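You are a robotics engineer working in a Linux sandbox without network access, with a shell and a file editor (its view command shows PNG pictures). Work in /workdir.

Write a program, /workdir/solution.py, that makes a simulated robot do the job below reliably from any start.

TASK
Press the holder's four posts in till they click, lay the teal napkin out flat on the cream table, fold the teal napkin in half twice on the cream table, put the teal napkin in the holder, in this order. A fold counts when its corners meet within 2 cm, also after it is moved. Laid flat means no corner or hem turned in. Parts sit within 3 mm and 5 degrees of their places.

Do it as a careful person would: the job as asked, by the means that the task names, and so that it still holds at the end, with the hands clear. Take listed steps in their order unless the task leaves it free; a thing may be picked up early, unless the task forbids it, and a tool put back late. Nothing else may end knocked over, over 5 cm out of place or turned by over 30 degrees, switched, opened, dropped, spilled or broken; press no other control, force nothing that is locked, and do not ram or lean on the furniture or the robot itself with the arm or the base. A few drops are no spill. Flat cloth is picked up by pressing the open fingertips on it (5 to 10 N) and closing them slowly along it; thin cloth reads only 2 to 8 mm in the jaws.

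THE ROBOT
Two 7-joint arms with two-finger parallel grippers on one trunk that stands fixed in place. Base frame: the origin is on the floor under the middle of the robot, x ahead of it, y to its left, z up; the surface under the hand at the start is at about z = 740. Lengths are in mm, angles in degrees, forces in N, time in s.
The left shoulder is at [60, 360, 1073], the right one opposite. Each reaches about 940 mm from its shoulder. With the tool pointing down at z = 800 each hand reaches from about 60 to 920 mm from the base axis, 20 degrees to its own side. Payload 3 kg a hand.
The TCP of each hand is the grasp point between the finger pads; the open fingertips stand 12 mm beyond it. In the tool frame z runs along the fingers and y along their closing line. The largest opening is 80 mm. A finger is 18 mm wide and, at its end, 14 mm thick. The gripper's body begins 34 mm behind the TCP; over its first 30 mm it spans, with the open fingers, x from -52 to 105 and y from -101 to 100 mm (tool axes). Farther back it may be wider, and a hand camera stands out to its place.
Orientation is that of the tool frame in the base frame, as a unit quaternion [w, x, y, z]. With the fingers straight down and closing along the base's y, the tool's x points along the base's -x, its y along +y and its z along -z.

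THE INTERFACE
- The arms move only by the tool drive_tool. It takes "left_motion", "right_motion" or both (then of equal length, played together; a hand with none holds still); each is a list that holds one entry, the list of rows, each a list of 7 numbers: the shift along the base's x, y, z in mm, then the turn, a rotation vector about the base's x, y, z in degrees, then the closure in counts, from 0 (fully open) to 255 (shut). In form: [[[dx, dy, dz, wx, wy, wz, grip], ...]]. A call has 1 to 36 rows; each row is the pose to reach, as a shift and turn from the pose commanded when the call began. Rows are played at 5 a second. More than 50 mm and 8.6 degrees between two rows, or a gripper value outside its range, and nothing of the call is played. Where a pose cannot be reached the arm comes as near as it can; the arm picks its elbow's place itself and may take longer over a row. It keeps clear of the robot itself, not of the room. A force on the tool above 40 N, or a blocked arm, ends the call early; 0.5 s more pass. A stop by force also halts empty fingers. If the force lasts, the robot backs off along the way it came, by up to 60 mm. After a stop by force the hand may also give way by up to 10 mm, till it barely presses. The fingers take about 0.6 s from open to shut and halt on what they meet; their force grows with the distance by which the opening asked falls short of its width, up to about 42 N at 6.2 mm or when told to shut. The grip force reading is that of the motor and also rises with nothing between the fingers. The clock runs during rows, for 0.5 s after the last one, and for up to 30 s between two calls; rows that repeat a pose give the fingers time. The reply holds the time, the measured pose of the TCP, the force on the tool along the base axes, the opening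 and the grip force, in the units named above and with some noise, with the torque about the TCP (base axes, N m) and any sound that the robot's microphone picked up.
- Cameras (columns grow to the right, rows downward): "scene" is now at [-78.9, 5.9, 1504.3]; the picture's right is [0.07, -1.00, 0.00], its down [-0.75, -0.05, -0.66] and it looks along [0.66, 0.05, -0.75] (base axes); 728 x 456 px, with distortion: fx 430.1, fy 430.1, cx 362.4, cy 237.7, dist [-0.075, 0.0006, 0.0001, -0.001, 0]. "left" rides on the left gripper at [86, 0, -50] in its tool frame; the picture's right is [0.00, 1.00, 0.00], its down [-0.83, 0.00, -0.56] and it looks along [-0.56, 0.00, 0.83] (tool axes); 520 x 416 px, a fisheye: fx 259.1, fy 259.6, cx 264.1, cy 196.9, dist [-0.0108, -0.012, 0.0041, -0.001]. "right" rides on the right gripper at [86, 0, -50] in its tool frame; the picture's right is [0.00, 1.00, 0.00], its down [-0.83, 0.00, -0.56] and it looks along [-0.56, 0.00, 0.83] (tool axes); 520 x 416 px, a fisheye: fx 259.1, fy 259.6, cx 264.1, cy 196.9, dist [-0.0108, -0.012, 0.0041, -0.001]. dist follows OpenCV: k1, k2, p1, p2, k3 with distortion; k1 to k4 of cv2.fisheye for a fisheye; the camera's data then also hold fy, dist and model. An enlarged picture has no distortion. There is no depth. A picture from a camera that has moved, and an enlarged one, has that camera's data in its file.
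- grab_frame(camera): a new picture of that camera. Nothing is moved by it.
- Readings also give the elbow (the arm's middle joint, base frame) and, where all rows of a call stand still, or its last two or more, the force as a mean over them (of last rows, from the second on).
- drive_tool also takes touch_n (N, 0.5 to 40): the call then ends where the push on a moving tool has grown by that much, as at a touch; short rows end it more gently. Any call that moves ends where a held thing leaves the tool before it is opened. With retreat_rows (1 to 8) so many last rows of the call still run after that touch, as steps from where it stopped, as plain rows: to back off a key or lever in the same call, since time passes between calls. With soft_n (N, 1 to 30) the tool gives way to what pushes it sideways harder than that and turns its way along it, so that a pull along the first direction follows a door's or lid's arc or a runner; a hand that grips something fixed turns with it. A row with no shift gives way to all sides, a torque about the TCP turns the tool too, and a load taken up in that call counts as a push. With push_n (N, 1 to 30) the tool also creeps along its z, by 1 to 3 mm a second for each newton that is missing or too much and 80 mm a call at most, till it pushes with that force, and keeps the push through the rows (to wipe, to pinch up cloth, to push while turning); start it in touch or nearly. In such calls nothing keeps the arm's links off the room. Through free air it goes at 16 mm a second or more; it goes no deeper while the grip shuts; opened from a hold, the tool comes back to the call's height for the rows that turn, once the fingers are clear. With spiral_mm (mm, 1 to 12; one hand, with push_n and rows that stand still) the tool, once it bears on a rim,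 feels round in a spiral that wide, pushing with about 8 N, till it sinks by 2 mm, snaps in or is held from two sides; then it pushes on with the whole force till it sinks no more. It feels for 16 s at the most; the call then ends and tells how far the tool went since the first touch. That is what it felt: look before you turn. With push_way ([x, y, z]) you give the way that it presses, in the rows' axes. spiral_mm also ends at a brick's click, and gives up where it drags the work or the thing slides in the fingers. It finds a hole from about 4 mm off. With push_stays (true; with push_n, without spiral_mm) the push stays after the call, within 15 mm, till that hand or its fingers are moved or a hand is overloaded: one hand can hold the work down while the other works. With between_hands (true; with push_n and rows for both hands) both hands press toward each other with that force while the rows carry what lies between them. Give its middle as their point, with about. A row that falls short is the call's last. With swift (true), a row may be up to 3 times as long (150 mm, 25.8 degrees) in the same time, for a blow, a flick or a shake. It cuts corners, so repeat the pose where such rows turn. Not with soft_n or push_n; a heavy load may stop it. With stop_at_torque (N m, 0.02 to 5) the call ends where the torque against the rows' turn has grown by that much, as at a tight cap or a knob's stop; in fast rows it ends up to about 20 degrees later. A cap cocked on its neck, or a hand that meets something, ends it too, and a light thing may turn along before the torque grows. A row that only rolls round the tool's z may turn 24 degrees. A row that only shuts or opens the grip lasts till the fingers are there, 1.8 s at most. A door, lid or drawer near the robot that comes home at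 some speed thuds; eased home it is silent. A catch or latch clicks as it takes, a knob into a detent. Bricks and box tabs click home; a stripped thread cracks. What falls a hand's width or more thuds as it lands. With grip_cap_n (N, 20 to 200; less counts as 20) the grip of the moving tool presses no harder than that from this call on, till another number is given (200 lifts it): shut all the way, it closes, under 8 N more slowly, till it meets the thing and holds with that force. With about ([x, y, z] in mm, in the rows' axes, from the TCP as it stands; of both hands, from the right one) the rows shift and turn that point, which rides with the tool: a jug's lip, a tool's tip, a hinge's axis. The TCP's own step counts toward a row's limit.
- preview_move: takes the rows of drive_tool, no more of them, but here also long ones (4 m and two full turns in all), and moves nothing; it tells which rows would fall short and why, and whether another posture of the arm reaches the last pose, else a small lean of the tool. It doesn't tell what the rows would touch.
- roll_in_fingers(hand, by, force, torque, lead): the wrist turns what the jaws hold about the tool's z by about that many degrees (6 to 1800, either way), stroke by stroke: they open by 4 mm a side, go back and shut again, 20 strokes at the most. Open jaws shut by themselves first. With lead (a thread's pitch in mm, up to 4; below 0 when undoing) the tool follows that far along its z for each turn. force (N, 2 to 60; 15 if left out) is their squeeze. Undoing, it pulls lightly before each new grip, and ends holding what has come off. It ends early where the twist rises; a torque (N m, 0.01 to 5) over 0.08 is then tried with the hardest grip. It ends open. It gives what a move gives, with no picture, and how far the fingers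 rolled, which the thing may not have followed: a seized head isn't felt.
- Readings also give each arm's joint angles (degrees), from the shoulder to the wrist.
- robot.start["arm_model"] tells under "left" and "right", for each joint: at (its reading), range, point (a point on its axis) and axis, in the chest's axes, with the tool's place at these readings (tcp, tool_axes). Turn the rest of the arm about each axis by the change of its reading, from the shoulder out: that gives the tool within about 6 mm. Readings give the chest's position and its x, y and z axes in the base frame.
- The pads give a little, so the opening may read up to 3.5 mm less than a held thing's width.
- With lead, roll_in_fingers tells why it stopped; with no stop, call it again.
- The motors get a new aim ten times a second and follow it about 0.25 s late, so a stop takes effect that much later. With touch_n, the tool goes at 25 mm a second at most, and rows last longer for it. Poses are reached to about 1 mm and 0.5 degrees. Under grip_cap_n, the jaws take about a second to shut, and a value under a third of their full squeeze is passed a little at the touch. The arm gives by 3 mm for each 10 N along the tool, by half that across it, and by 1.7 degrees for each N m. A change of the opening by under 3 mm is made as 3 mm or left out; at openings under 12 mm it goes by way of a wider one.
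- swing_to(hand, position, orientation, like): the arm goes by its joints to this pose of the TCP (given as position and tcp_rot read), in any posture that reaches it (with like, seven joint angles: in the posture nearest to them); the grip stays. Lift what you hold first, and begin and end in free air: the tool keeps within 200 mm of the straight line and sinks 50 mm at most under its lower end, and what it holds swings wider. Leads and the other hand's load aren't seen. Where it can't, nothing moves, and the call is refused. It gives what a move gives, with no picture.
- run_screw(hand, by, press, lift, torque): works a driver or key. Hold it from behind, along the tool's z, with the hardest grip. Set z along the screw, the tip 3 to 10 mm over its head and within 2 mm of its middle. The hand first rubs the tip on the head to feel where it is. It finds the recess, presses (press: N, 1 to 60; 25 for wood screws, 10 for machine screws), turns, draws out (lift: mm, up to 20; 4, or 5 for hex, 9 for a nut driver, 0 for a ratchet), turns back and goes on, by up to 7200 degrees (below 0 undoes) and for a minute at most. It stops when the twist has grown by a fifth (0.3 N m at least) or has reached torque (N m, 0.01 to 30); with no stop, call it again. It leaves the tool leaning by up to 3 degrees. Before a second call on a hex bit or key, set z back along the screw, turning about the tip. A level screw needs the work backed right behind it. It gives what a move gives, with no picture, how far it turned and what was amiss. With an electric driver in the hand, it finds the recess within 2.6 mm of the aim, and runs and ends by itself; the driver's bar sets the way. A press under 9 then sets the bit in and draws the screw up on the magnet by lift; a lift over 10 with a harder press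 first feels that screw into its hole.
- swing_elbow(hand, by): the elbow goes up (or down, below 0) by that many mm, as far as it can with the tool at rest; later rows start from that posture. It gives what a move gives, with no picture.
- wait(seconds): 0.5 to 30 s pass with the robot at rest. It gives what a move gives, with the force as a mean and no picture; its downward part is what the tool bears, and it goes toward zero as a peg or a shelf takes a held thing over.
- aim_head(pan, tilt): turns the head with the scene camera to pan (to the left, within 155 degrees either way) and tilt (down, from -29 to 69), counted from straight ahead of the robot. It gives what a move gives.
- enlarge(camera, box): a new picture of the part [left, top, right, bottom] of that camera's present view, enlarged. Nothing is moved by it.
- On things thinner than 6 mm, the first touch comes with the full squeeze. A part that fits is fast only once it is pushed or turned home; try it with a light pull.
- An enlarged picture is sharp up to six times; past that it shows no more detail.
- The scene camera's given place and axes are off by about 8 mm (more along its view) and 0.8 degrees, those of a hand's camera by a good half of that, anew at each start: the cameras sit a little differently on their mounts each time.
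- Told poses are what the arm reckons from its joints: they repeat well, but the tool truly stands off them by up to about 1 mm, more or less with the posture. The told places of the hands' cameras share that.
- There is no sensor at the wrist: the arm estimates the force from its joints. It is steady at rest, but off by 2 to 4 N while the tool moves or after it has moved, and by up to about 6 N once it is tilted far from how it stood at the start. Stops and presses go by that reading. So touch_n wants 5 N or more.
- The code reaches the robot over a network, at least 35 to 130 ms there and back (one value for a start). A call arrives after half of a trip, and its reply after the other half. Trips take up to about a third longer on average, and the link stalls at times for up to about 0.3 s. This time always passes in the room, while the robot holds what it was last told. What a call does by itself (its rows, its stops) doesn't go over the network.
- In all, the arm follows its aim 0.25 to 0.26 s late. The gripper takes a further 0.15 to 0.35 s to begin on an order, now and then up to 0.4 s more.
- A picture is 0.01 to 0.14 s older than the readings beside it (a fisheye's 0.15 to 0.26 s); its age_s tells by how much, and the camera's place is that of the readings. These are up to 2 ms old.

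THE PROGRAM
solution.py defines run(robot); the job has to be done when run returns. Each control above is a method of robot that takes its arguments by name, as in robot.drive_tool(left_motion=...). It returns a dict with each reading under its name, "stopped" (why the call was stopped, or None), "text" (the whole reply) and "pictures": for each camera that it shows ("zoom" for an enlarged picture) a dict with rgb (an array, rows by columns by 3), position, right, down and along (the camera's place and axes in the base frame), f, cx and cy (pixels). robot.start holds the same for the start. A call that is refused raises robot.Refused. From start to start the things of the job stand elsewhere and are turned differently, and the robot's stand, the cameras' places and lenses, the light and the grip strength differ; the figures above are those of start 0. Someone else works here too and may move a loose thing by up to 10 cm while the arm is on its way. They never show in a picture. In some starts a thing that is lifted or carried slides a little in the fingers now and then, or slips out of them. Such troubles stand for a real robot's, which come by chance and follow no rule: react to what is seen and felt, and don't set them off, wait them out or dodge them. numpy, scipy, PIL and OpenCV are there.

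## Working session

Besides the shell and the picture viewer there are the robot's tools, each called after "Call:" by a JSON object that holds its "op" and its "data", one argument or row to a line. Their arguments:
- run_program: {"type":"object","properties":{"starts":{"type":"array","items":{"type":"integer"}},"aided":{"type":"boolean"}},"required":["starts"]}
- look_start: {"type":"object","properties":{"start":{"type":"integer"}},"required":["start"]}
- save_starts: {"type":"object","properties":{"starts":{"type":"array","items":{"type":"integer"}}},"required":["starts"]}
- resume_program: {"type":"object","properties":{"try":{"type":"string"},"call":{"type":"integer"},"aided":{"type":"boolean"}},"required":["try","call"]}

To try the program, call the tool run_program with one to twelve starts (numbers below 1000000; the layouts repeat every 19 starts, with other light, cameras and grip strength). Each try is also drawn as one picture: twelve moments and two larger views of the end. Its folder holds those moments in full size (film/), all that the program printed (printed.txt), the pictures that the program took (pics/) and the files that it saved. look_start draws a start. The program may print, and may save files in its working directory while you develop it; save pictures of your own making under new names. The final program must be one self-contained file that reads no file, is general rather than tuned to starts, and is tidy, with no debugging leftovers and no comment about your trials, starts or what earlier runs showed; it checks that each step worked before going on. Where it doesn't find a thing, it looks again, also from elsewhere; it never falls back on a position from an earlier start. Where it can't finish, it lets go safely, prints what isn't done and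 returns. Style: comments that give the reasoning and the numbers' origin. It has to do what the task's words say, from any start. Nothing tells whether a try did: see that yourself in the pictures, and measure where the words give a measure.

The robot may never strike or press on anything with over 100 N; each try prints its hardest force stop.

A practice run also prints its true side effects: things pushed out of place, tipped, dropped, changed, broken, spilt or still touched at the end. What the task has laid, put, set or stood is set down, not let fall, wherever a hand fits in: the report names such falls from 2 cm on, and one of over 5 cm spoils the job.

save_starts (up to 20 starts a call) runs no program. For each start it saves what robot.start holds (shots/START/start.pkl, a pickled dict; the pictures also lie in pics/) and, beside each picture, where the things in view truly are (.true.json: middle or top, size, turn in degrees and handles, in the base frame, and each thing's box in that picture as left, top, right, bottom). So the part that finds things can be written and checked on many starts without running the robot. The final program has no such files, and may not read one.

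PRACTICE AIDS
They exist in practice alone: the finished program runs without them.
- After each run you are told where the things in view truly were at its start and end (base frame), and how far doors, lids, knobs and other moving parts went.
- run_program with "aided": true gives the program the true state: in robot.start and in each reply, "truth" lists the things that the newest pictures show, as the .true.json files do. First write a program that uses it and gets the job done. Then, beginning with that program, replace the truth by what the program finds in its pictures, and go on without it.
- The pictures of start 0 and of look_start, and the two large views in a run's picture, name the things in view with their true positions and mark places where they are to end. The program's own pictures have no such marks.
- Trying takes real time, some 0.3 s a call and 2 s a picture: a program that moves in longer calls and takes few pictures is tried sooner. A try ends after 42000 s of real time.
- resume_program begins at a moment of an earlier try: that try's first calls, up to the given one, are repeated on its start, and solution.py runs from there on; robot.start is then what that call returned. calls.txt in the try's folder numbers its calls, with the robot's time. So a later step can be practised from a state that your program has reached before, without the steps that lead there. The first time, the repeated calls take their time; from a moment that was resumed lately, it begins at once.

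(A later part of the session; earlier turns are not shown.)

```bash
cd /workdir; /tmp/fl.sh runs/102*; grep -H "posts done" runs/102*/log.txt | sed 's/runs.102_//; s/.log.txt.posts done//' | tr '\n' ' '; echo; grep -H "  #fold\|  #loaded" runs/102*/log.txt | sed 's/runs.102_//; s/.log.txt.//'
```

```text
== runs/102_start38
0.2 [tips] 0.51 [tips-] 0.68 [hem-] 0.62 [tips] 0.86 s0b:0.86 [tips-] 0.93 s0b:0.93 [flip] FLIP 0.86 s0b:0.86 [hem-] 0.99 s0b:0.99 FLAT fold_first:0.51 mis26 #61:0.51 0.51 [tipl-] 0.43 [tips-] 0.69 [hem] 0.84 s0b:0.84 [tips-] 0.86 s0b:0.86 [tips] 0.85 s0b:0.85 [tips-] 0.82 s0b:0.82 [tips] 0.85 s0b:0.85 [hem-] 0.83 s0b:0.83 [tips-] 0.91 s0b:0.92 [tips] 
== runs/102_start39

== runs/102_start40
0.19 [tipl-] 0.29 [tips] 0.54 [tips-] 0.63 [tips] 0.91 s0b:0.91 [hem-] 0.96 s0b:0.96 [hem-] 0.95 s0b:0.95 [hem] 0.89 s0b:0.9 [flip] FLIP 0.86 s0b:0.87 [hem-] 1.0 s0b:1.0 FLAT fold_first:0.51 mis24 #83:0.51 0.51 [tips] 0.62 [tips-] 0.95 s0b:0.95 [hem] 0.94 s0b:0.94 [hem] 0.97 s0b:0.97 [hem] 0.92 s0b:0.92 [flip-] FLIP 0.89 s0b:0.89 [hem] 
== runs/102_start41
0.18 [tipl-] 0.46 [tips] 0.53 [hem-] 0.97 s0b:0.98 [tips] 0.88 s0b:0.89 [tips-] 0.88 s0b:0.9 [tips-] FLIP 0.75 s0b:0.75 [tips] 0.96 s0b:0.96 [tips-] 0.94 s0b:0.94 [flip] FLIP 0.82 s0b:0.83 [tips-] 0.8 s0b:0.8 [flip-] FLIP 0.69 [hem] 0.96 s0b:0.96 [hem-] 0.99 s0b:0.99 [flip] FLIP 0.88 s0b:0.88 [tips-] 0.92 
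== runs/102_start43
0.18 [tipl-] 0.32 [tips] 0.43 [tips-] 0.37 [hem-] 0.38 [tips] 0.46 [tips-] 0.63 [tips] 0.7 [tips-] 0.91 s0b:0.91 [hem] 0.97 s0b:0.97 FLAT fold_first:0.45 mis37 #55:0.45 0.45 [tips-] 0.46 [tips] 0.38 [tips-] 0.39 [hem-] 0.46 [hem] 0.85 s0b:0.85 [tips-] 0.84 s0b:0.84 [tips] 0.78 s0b:0.8 [tips-] 0.86 s0b:0.86 [tips] 
== runs/102_start45
0.18 [tips-] 0.37 [tips-] 0.73 [tips] 0.91 s0b:0.91 [tips-] 0.92 s0b:0.92 [tips] 0.97 s0b:0.98 [tips-] 0.87 s0b:0.87 [flip-] FLIP 0.87 s0b:0.87 [tips] 0.97 s0b:0.97 [hem-] 0.97 s0b:0.97 FLAT fold_first:0.51 mis18 fold_second:0.28 mis20 #86:0.28 0.28 [tips] SD 0.18 [tipl-] 0.37 [tips-] 0.49 [tips] 0.9 s0b:0.9 [hem-] 0.96 s0b:0.96 [tips-] 0.95 s0b:0.95 [tips] 
== runs/102_start46
0.16 [tipl-] 0.34 [tips] 0.48 [tips-] 0.92 s0b:0.92 [hem] 0.98 s0b:0.98 FLAT fold_first:0.51 mis13 fold_second:0.33 mis126 #50:0.33 0.33 [tips-] 0.33 [tips-] 0.7 [tips] 0.88 s0b:0.88 [flip-] FLIP 0.75 [hem] 0.97 s0b:0.97 FLAT fold_first:0.47 mis29 #94:0.47 0.47 [tips] 0.46 [hem-] 0.95 s0b:0.95 [tips-] 0.91 s0b:0.91 [flip] FLIP 0.85 
== runs/102_start49
0.19 [tipl-] 0.45 [tips-] 0.48 [tips] 0.94 s0b:0.94 [hem-] 0.97 s0b:0.97 FLAT fold_first:0.51 mis11 fold_second:0.26 mis8 fetched:0.26 loaded:0.25 end:0.25 
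== runs/102_start51
0.16 [tipl-] 0.25 [tips] 0.35 [tips-] 0.6 [tips-] 0.53 [tips] 0.56 [hem-] 0.94 s0b:0.94 [flip] FLIP 0.86 s0b:0.86 [tips-] 0.9 s0b:0.9 [hem] 0.97 s0b:0.97 FLAT fold_first:0.51 mis19 fold_second:0.26 mis13 fetched:0.26 loaded:0.24 end:0.25 
== runs/102_start53
end:0.16 
== runs/102_start54
0.18 [tipl-] 0.2 [tipl-] 0.25 [tips] sh 0.44 [tips-] 0.68 [tips] 0.8 s0b:0.8 [tips-] 0.79 s0b:0.79 [tips] 0.87 s0b:0.87 [hem-] 0.97 s0b:0.98 FLAT fold_first:0.48 mis14 fold_second:0.24 mis18 fetched:0.24 loaded:0.24 fetched:0.24 loaded:0.24 fetched:0.24 loaded:0.24 end:0.24 
== runs/102_start56
0.21 [tipl-] 0.4 [tips-] 0.73 [hem] 0.98 s0b:0.98 FLAT fold_first:0.51 mis22 #32:0.51 0.51 [tipl-] 0.51 [tips] 0.61 [tips-] 0.72 [tips] 0.86 s0b:0.86 [hem-] 0.93 s0b:0.93 [flip] FLIP 0.88 s0b:0.9 [hem-] 0.98 s0b:0.98 [hem] 0.96 s0b:0.96 [hem-] 0.97 
start38 267.6 start40 253.6 start41 250.9 start43 311.6 start45 203.9 start46 368.8 start49 879.9 start51 466.6 start54 298.3 start56 560.3 
start38  #fold_first max 373 [[0, 0, 0], [-372, 15, 4], [-371, 1, 3], [-1, -8, 8]]
start40  #fold_first max 371 [[358, 7, 1], [0, 0, 0], [-10, 1, 6], [360, -24, 2]]
start43  #fold_first max 386 [[-13, -21, 7], [0, 0, 0], [369, 31, 0], [347, 48, 1]]
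start45  #fold_first max 371 [[10, 8, 2], [0, 0, 0], [355, -19, 0], [369, -32, 1]]
start45  #fold_second max 40 [[25, 21, 5], [22, 22, 1], [9, 38, 1], [0, 0, 0]]
start46  #fold_first max 380 [[9, -9, 1], [0, 0, 0], [374, -7, 1], [379, -21, 3]]
start46  #fold_second max 161 [[0, 0, 0], [-86, -129, 0], [2, -159, 0], [2, 2, 0]]
start46  #fold_first max 373 [[0, 0, 0], [-371, 37, 0], [-370, 24, 1], [-16, -15, 1]]
start49  #fold_first max 379 [[-7, -4, 1], [-378, -11, 5], [-377, 4, 4], [0, 0, 0]]
start49  #fold_second max 30 [[0, 0, 0], [-22, -20, 6], [-24, -7, 4], [-23, -11, 0]]
start49  #loaded max 24 [[0, 0, 0], [-19, -13, 8], [-20, -5, 2], [-19, -12, 0]]
start51  #fold_first max 374 [[-374, -4, 5], [0, 0, 0], [-3, -7, 1], [-373, -14, 10]]
start51  #fold_second max 21 [[5, 6, 6], [0, 0, 0], [18, 9, 0], [6, -5, 10]]
start51  #loaded max 18 [[5, 1, 7], [0, 0, 0], [4, 0, 0], [14, -4, 11]]
start54  #fold_first max 371 [[371, -6, 2], [14, 6, 5], [0, 0, 0], [371, 6, 0]]
start54  #fold_second max 23 [[0, 0, 0], [-14, -17, 4], [-16, -15, 3], [-12, 3, 1]]
start54  #loaded max 22 [[0, 0, 0], [3, -12, 5], [6, -8, 2], [2, 10, 1]]
start54  #loaded max 24 [[0, 0, 0], [4, -12, 5], [7, -8, 2], [1, 11, 1]]
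start54  #loaded max 22 [[0, 0, 0], [4, -12, 5], [7, -8, 2], [2, 10, 1]]
start56  #fold_first max 375 [[0, 0, 0], [0, -26, 1], [371, -23, 1], [375, -11, 4]]
```

```bash
cd /workdir; cat > /tmp/top.py <<'EOF'
# usage: top.py cols px run:tags-or-indices[:tmin] ... : head views rectified
import sys; sys.path.insert(0,'/tmp')
from off import *
from ld import load
import cv2
cols,px=int(sys.argv[1]),int(sys.argv[2]); out=[]
for a in sys.argv[3:]:
  r,idx,*t=a.split(':'); D=load(r); lo,hi=(int(t[0]),int(t[1]) if len(t)>1 else 9999) if t else (0,9999)
  for i in ([int(i) for i in idx.split(',')] if idx[0].isdigit() else [i for i,d in enumerate(D) if d['tag'] in idx.split(',') and lo<=i<=hi]):
    d=D[i]; v=m.View(d['picture'],d['mount']); tr=d['truth']; o=m.Outline(v,d['cream'],d['table'])
    half=max(o.length*0.68,150); ch=m.Chart(o.box[:2],half,2*half/(px-1)); im=v.sample(ch.grid(760 if 'load' in d['tag'] or d['tag']=='end' else 742))[:px,:px,::-1]
    im=np.clip(255*(im/255.)**.7,0,255).astype(np.uint8).copy()
    if tr:
      for k,c in enumerate(tr['own_corners']): p=tuple(int(x) for x in ch.cells(c)); cv2.circle(im,p,2,(0,0,255),-1); cv2.putText(im,str(k),(p[0]+3,p[1]),0,.35,(0,0,255),1)
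    cv2.putText(im,f"{r.split('start')[1]} {i} {d['tag']} {tr and tr['lies_open']}",(3,12),0,.42,(0,0,0),1); out.append(im)
while len(out)%cols: out.append(out[0]*0)
cv2.imwrite('/workdir/v/a.png',np.vstack([np.hstack(out[k:k+cols]) for k in range(0,len(out),cols)]))
EOF
python3 /tmp/top.py 6 300 102_start41:s0:6 102_start45:s0:6:70
```

```text
(no output)
```

View /workdir/v/a.png

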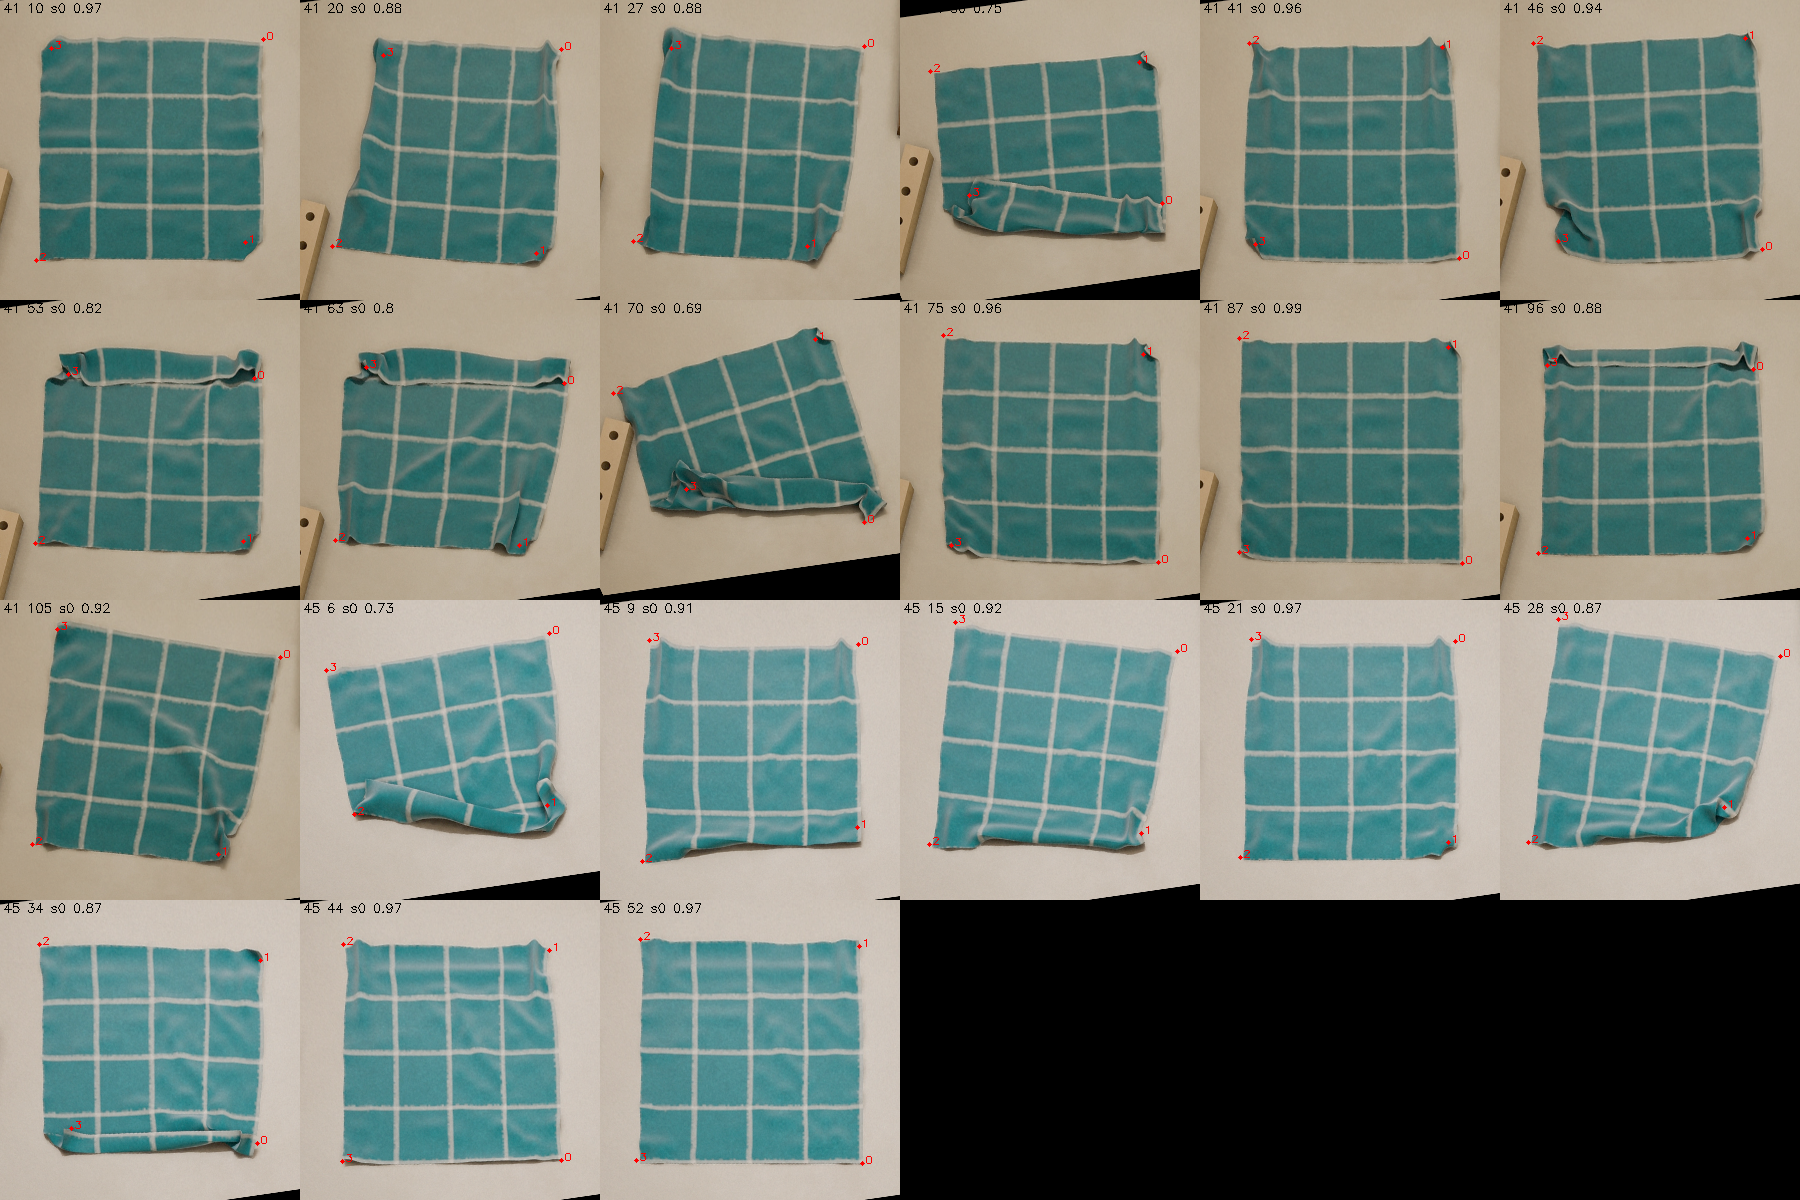

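```bash
cd /workdir; python3 /tmp/top.py 5 360 $(for s in 38 40 43 45 46 49 51 54 56; do echo 102_start$s:top_fold_first; done); for s in 38 40 45 46 54 56; do echo $s; awk '/^FLAT/{f=1} f&&/lying|@down|@hang|@after|taut|@held/{print} /misfit/{if(f)exit}' runs/102_start$s/log.txt | sed 's/array//g; s/  */ /g' | cut -c1-130; done
```

```text
38
 @held 263 [2.2, 2.2] [[361, 52, -31], [363, -316, -31], [-4, -270, -30], [0, 12, -21]]
 taut 264 289 [0.1 0.2] [ 0.6 -0.9]
 @hang 289 [2.2, 2.2] [[46, 44, -337], [33, -300, -356], [-15, -292, -25], [6, 13, -22]]
 lying left (([-18.5, 14.8]), [(0, 2, 1)])
 lying right (([-32.1, 20.1]), [(1, 1, 2)])
 lying left (([-1.6, -1.9]), [(0, 2, 1)])
 lying right (([0.5, 3. ]), [(1, 0, 3)])
 @down 265 [2.2, 2.2] [[-14, 49, -7], [-14, -313, 1], [0, -281, -13], [5, 16, -12]]
 @after 347 [58.5, 58.3] [[-14, 13, -204], [-18, -359, -200], [-3, -358, -201], [-6, 13, -196]]
40
 @held 264 [2.1, 2.4] [[361, 57, -25], [365, -314, -32], [-6, -274, -29], [-3, 6, -29]]
 taut 263 287 [-2.6 3. ] [-1.2 1.5]
 @hang 287 [2.1, 2.4] [[36, 41, -345], [31, -304, -356], [-12, -300, -21], [6, 5, -29]]
 lying left None
 lying right (([-39.5, 13.5]), [(1, 14, 17)])
 lying left (([22.3, -9.4]), [(0, 12, -5)])
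 lying right (([-0.7, 1. ]), [(1, 15, 16)])
 @down 264 [2.1, 2.4] [[-23, 51, -13], [-2, -299, -14], [-4, -279, -13], [1, 16, -13]]
 @after 346 [58.5, 57.6] [[-32, 5, -204], [-4, -353, -205], [-4, -363, -199], [-1, 8, -203]]
45
 @held 266 [2.0, 2.3] [[-7, -271, -31], [354, -318, -20], [365, 50, -29], [-4, 4, -29]]
 taut 265 289 [0.6 0.7] [1.4 0.3]
 @hang 289 [2.0, 2.3] [[-20, -295, -21], [35, -301, -349], [26, 58, -345], [3, 10, -26]]
 lying left (([-9.5, 14.4]), [(2, 17, 7)])
 lying right (([-35.5, 21.5]), [(1, 14, 6)])
 lying left (([ 4.1, -2.1]), [(2, 13, 6)])
 lying right (([0.3, 2.2]), [(1, 13, 7)])
 @down 266 [2.0, 2.3] [[-8, -282, -14], [-3, -310, -15], [-12, 46, -15], [1, 14, -15]]
 @after 349 [58.1, 58.4] [[-10, -346, -203], [-1, -356, -205], [-11, 0, -205], [1, 15, -204]]
46
 @held 261 [2.5, 2.2] [[-6, -263, -31], [360, -318, -31], [363, 53, -31], [-5, 9, -27]]
 taut 261 289 [-1.9 4.3] [-1.2 2. ]
 @hang 289 [2.5, 2.2] [[-17, -293, -24], [13, -309, -357], [12, 39, -350], [-4, -5, -28]]
 lying left (([-24.9, 10.7]), [(2, 0, 4)])
 lying right (([-31.5, 16.4]), [(1, -3, -3)])
 lying left (([ 0.7, -2. ]), [(2, 0, 5)])
 lying right (([-3.1, 4. ]), [(1, 0, -4)])
 @down 265 [2.5, 2.2] [[-6, -280, -14], [-17, -319, -14], [-18, 45, -12], [-5, 15, -14]]
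 @after 348 [58.3, 58.3] [[-6, -362, -202], [-14, -371, -203], [-18, 3, -202], [-4, 9, -200]]
54
 @held 259 [2.2, 1.6] [[-6, 8, -27], [3, -284, -22], [358, -323, -31], [357, 50, -31]]
 taut 259 289 [-1.3 1. ] [-1.2 -0.1]
 @hang 289 [2.2, 1.6] [[-4, 15, -21], [4, -314, -19], [48, -310, -363], [7, 47, -345]]
 lying left None
 lying right (([-45.5, 25.5]), [(2, 31, -8)])
 lying left (([ 15.7, -26.3]), [(3, 0, -4)])
 lying right (([ 7.7, -0.4]), [(2, 25, -9)])
 @down 266 [2.2, 1.6] [[-4, 14, -13], [10, -292, -12], [16, -317, -13], [-18, 45, -13]]
 @after 347 [57.8, 57.9] [[-6, 18, -201], [-11, -339, -198], [-5, -353, -203], [-19, 18, -203]]
56
 @held 263 [2.4, 1.8] [[363, -326, -31], [-3, -270, -29], [-1, -1, -30], [368, 49, -31]]
 taut 262 289 [-4.5 2.8] [-3.8 1.7]
 @hang 289 [2.4, 1.8] [[-4, -321, -359], [-13, -293, -25], [3, 9, -28], [10, 35, -354]]
 lying left None
 lying right None
 lying left (([-35., -9.]), [(3, -1, 1)])
 lying right (([-33. , -12.5]), [(0, 0, 2)])
 @down 266 [2.4, 1.8] [[-30, -317, -14], [0, -282, -14], [1, 13, -14], [-15, 54, -11]]
 @after 349 [57.7, 58.1] [[-30, -364, -204], [-3, -364, -203], [-4, 7, -203], [-16, 11, -200]]
```

View /workdir/v/a.png

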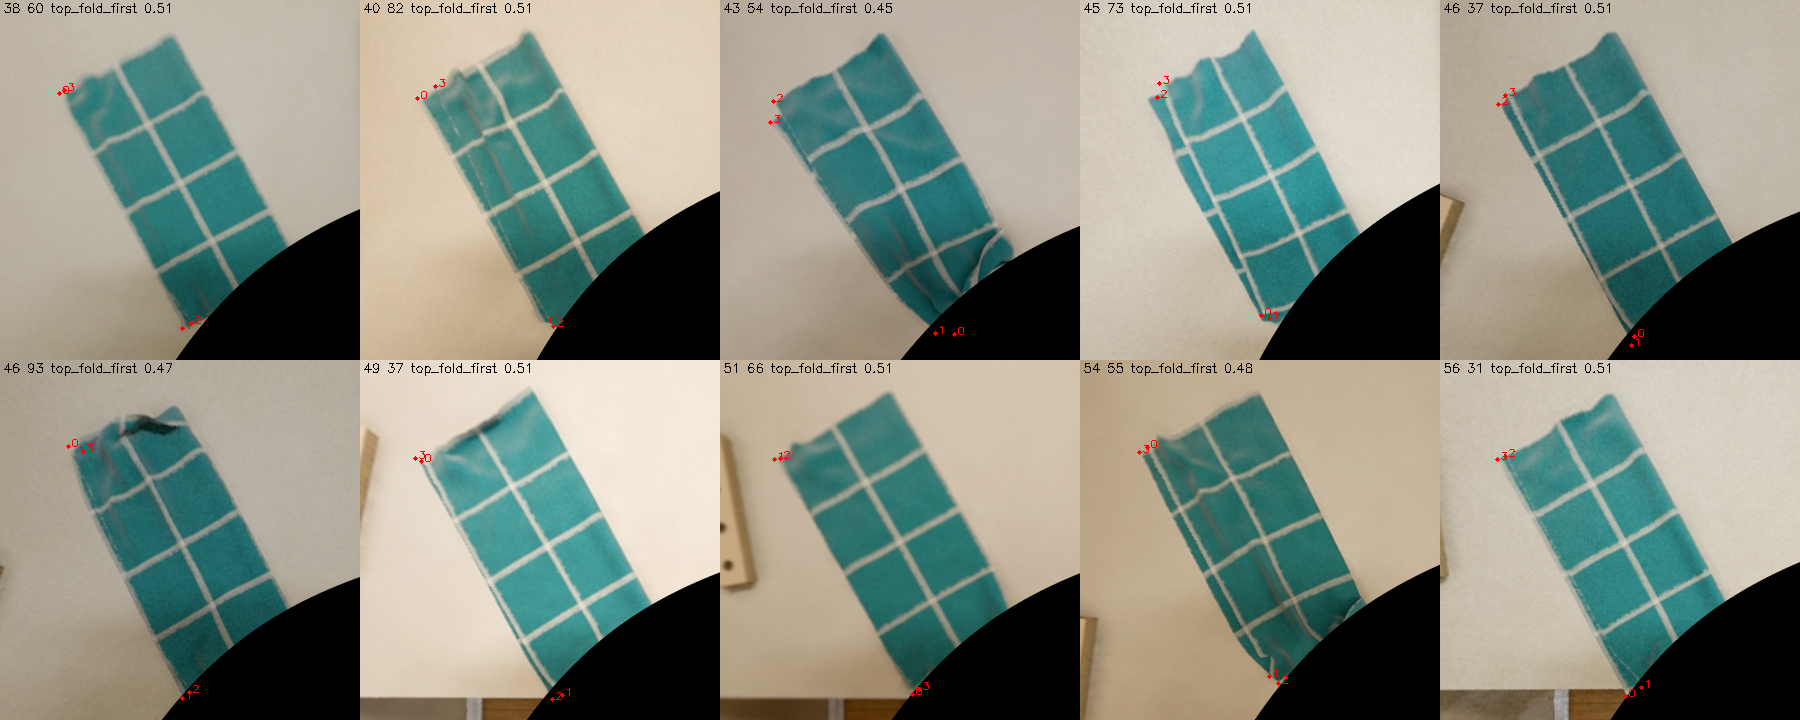

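```bash
cd /workdir; for s in 45 46 49 51 54; do echo $s; awk '/^  middle/{f=1} f&&/middle|pinch|behind|@down|@hang|@after|@held/{print} /misfit/{if(f)exit}' runs/102_start$s/log.txt | sed 's/array//g; s/np.float64//g; s/  */ /g' | cut -c1-190; done; python3 - <<'EOF'
import sys,os; sys.path.insert(0,'/tmp')
from ld import load
a=[]
for s in (45,46,49,51,54):
    D=load(f'102_start{s}'); k=[i for i,d in enumerate(D) if d['tag']=='fold_second'][0]
    a.append(f'102_start{s}:'+','.join(map(str,[k-10,k-8,k-6,k-4,k-2,k])))
os.system('python3 /tmp/sq2.py 6 1 '+' '.join(a))
EOF
```

```text
45
 middle [[(-6.0), (-4.0)], [(-7.0), (-1.0)]] -3.0 [2. 0.6] [[-171, -13], [-181, -21], [174, -24], [189, -37]]
 pinch <[560. 258.6 753.4] yaw -63 lean [ 4.6 -8.9]> <[635.2 114. 752. ] yaw 117 lean [-0. 0.]> off [1.9 0.2 0. ] [ 2.2 -0.1 -0.1] F [7. 6.8] w [1.7, 1.7] t 1039.4
 @held 162 [1.7, 1.7] [[-145, -4, -29], [-155, -8, -31], [157, 16, -30], [170, -18, -30]]
 left behind left 0.2
 @hang 162 [1.7, 1.7] [[-19, -5, -161], [0, -11, -169], [3, 8, -183], [13, -39, -197]]
 @down 163 [1.7, 1.7] [[-154, -7, -15], [-157, -7, -18], [-170, 9, -18], [-178, -30, -19]]
 @after 162 [65.7, 65.7] [[-153, -6, -199], [-156, -5, -203], [-170, 11, -203], [-177, -28, -204]]
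46
 middle [[(-7.5), (5.0)], [(-10.0), (6.0)]] -6.5 [-1.2 4.1] [[-183, -12], [-192, -3], [182, -2], [188, -16]]
 pinch <[605.8 183.8 753.4] yaw -61 lean [ 4.8 -8.8]> <[684.1 40.9 752. ] yaw 119 lean [-0. 0.]> off [2.2 0. 0. ] [1.6 0. 0. ] F [5.8 8.1] w [1.8, 1.8] t 784.5
 @held 163 [1.8, 1.8] [[-164, 2, -30], [-176, 6, -31], [160, 13, -30], [166, 1, -28]]
 left behind left 0.36
 @hang 164 [1.8, 1.8] [[1, -1, -179], [-30, -96, -211], [98, -162, -211], [3, -5, -183]]
 @down 164 [1.8, 1.8] [[-169, -5, -20], [-237, -135, -20], [-154, -164, -20], [-168, -2, -20]]
 @after 163 [65.9, 65.9] [[-172, 5, -204], [-255, -127, -204], [-166, -155, -204], [-169, 7, -204]]
49
 middle [[(-5.5), (0.5)], [(-6.0), (2.5)]] -5.5 [-1.2 4.1] [[181, -6], [-191, -19], [-189, -4], [187, -2]]
 pinch <[587.6 164.9 753.4] yaw -61 lean [ 4.9 -8.7]> <[666.7 22.4 752. ] yaw 119 lean [-0. 0.]> off [1.8 0.3 0.2] [ 1.3 -0.2 -0. ] F [6.9 7.9] w [3.4, 1.7] t 1235.8
 @held 161 [3.4, 1.7] [[148, 23, -30], [-169, -1, -26], [-171, 11, -26], [164, 17, -30]]
 left behind left 0.0
 @hang 161 [3.4, 1.7] [[8, 19, -166], [-6, -3, -183], [-3, 9, -187], [11, 9, -187]]
 @down 161 [3.4, 1.7] [[-149, 21, -19], [-171, 1, -13], [-172, 15, -15], [-171, 11, -19]]
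 @after 162 [65.6, 65.6] [[-148, 22, -204], [-170, 2, -198], [-172, 14, -200], [-171, 10, -204]]
51
 middle [[(-6.5), (4.5)], [(-6.0), (2.5)]] -4.0 [-1.9 2.8] [[-188, -2], [186, 5], [183, -2], [-187, -13]]
 pinch <[597.2 166.9 753.4] yaw -61 lean [ 4.9 -8.7]> <[677.4 25. 752. ] yaw 119 lean [-0. 0.]> off [ 2.3 -0. -0. ] [ 1.8 0. -0. ] F [6.3 6.3] w [4.8, 1.7] t 1218.1
 @held 164 [4.8, 1.7] [[-167, 11, -26], [166, 16, -31], [146, 28, -29], [-165, 1, -22]]
 left behind left 0.05
 @hang 164 [4.8, 1.7] [[-7, 6, -185], [6, 7, -191], [7, 13, -178], [-12, -1, -179]]
 @down 165 [3.5, 1.8] [[-168, 13, -13], [-172, 7, -19], [-155, 17, -19], [-165, 3, -8]]
 @after 164 [65.9, 65.5] [[-167, 18, -199], [-172, 11, -205], [-154, 21, -205], [-166, 6, -195]]
54
 middle [[(-16.0), (4.0)], [(-6.5), (4.0)]] -2.5 [0. 0.] [[191, -14], [-166, -19], [-179, -25], [191, -2]]
 pinch <[550.4 169.2 753.4] yaw -63 lean [ 4.6 -8.9]> <[625.2 24.4 752. ] yaw 117 lean [-0. 0.]> off [1.4 0.4 0. ] [ 1.7 0.2 -0.4] F [5.8 7.8] w [2.9, 1.8] t 946.9
 @held 163 [2.9, 1.8] [[168, 0, -29], [-150, -8, -29], [-159, -12, -31], [169, 11, -31]]
 left behind left 0.03
 @hang 164 [2.7, 1.8] [[25, -9, -180], [-4, -15, -176], [4, -9, -183], [20, 8, -184]]
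 @down 163 [2.9, 1.8] [[-154, 10, -20], [-166, -11, -14], [-168, -7, -16], [-167, 11, -18]]
 @after 164 [66.1, 65.4] [[-152, 16, -204], [-166, -2, -200], [-167, 0, -201], [-165, 18, -203]]
```

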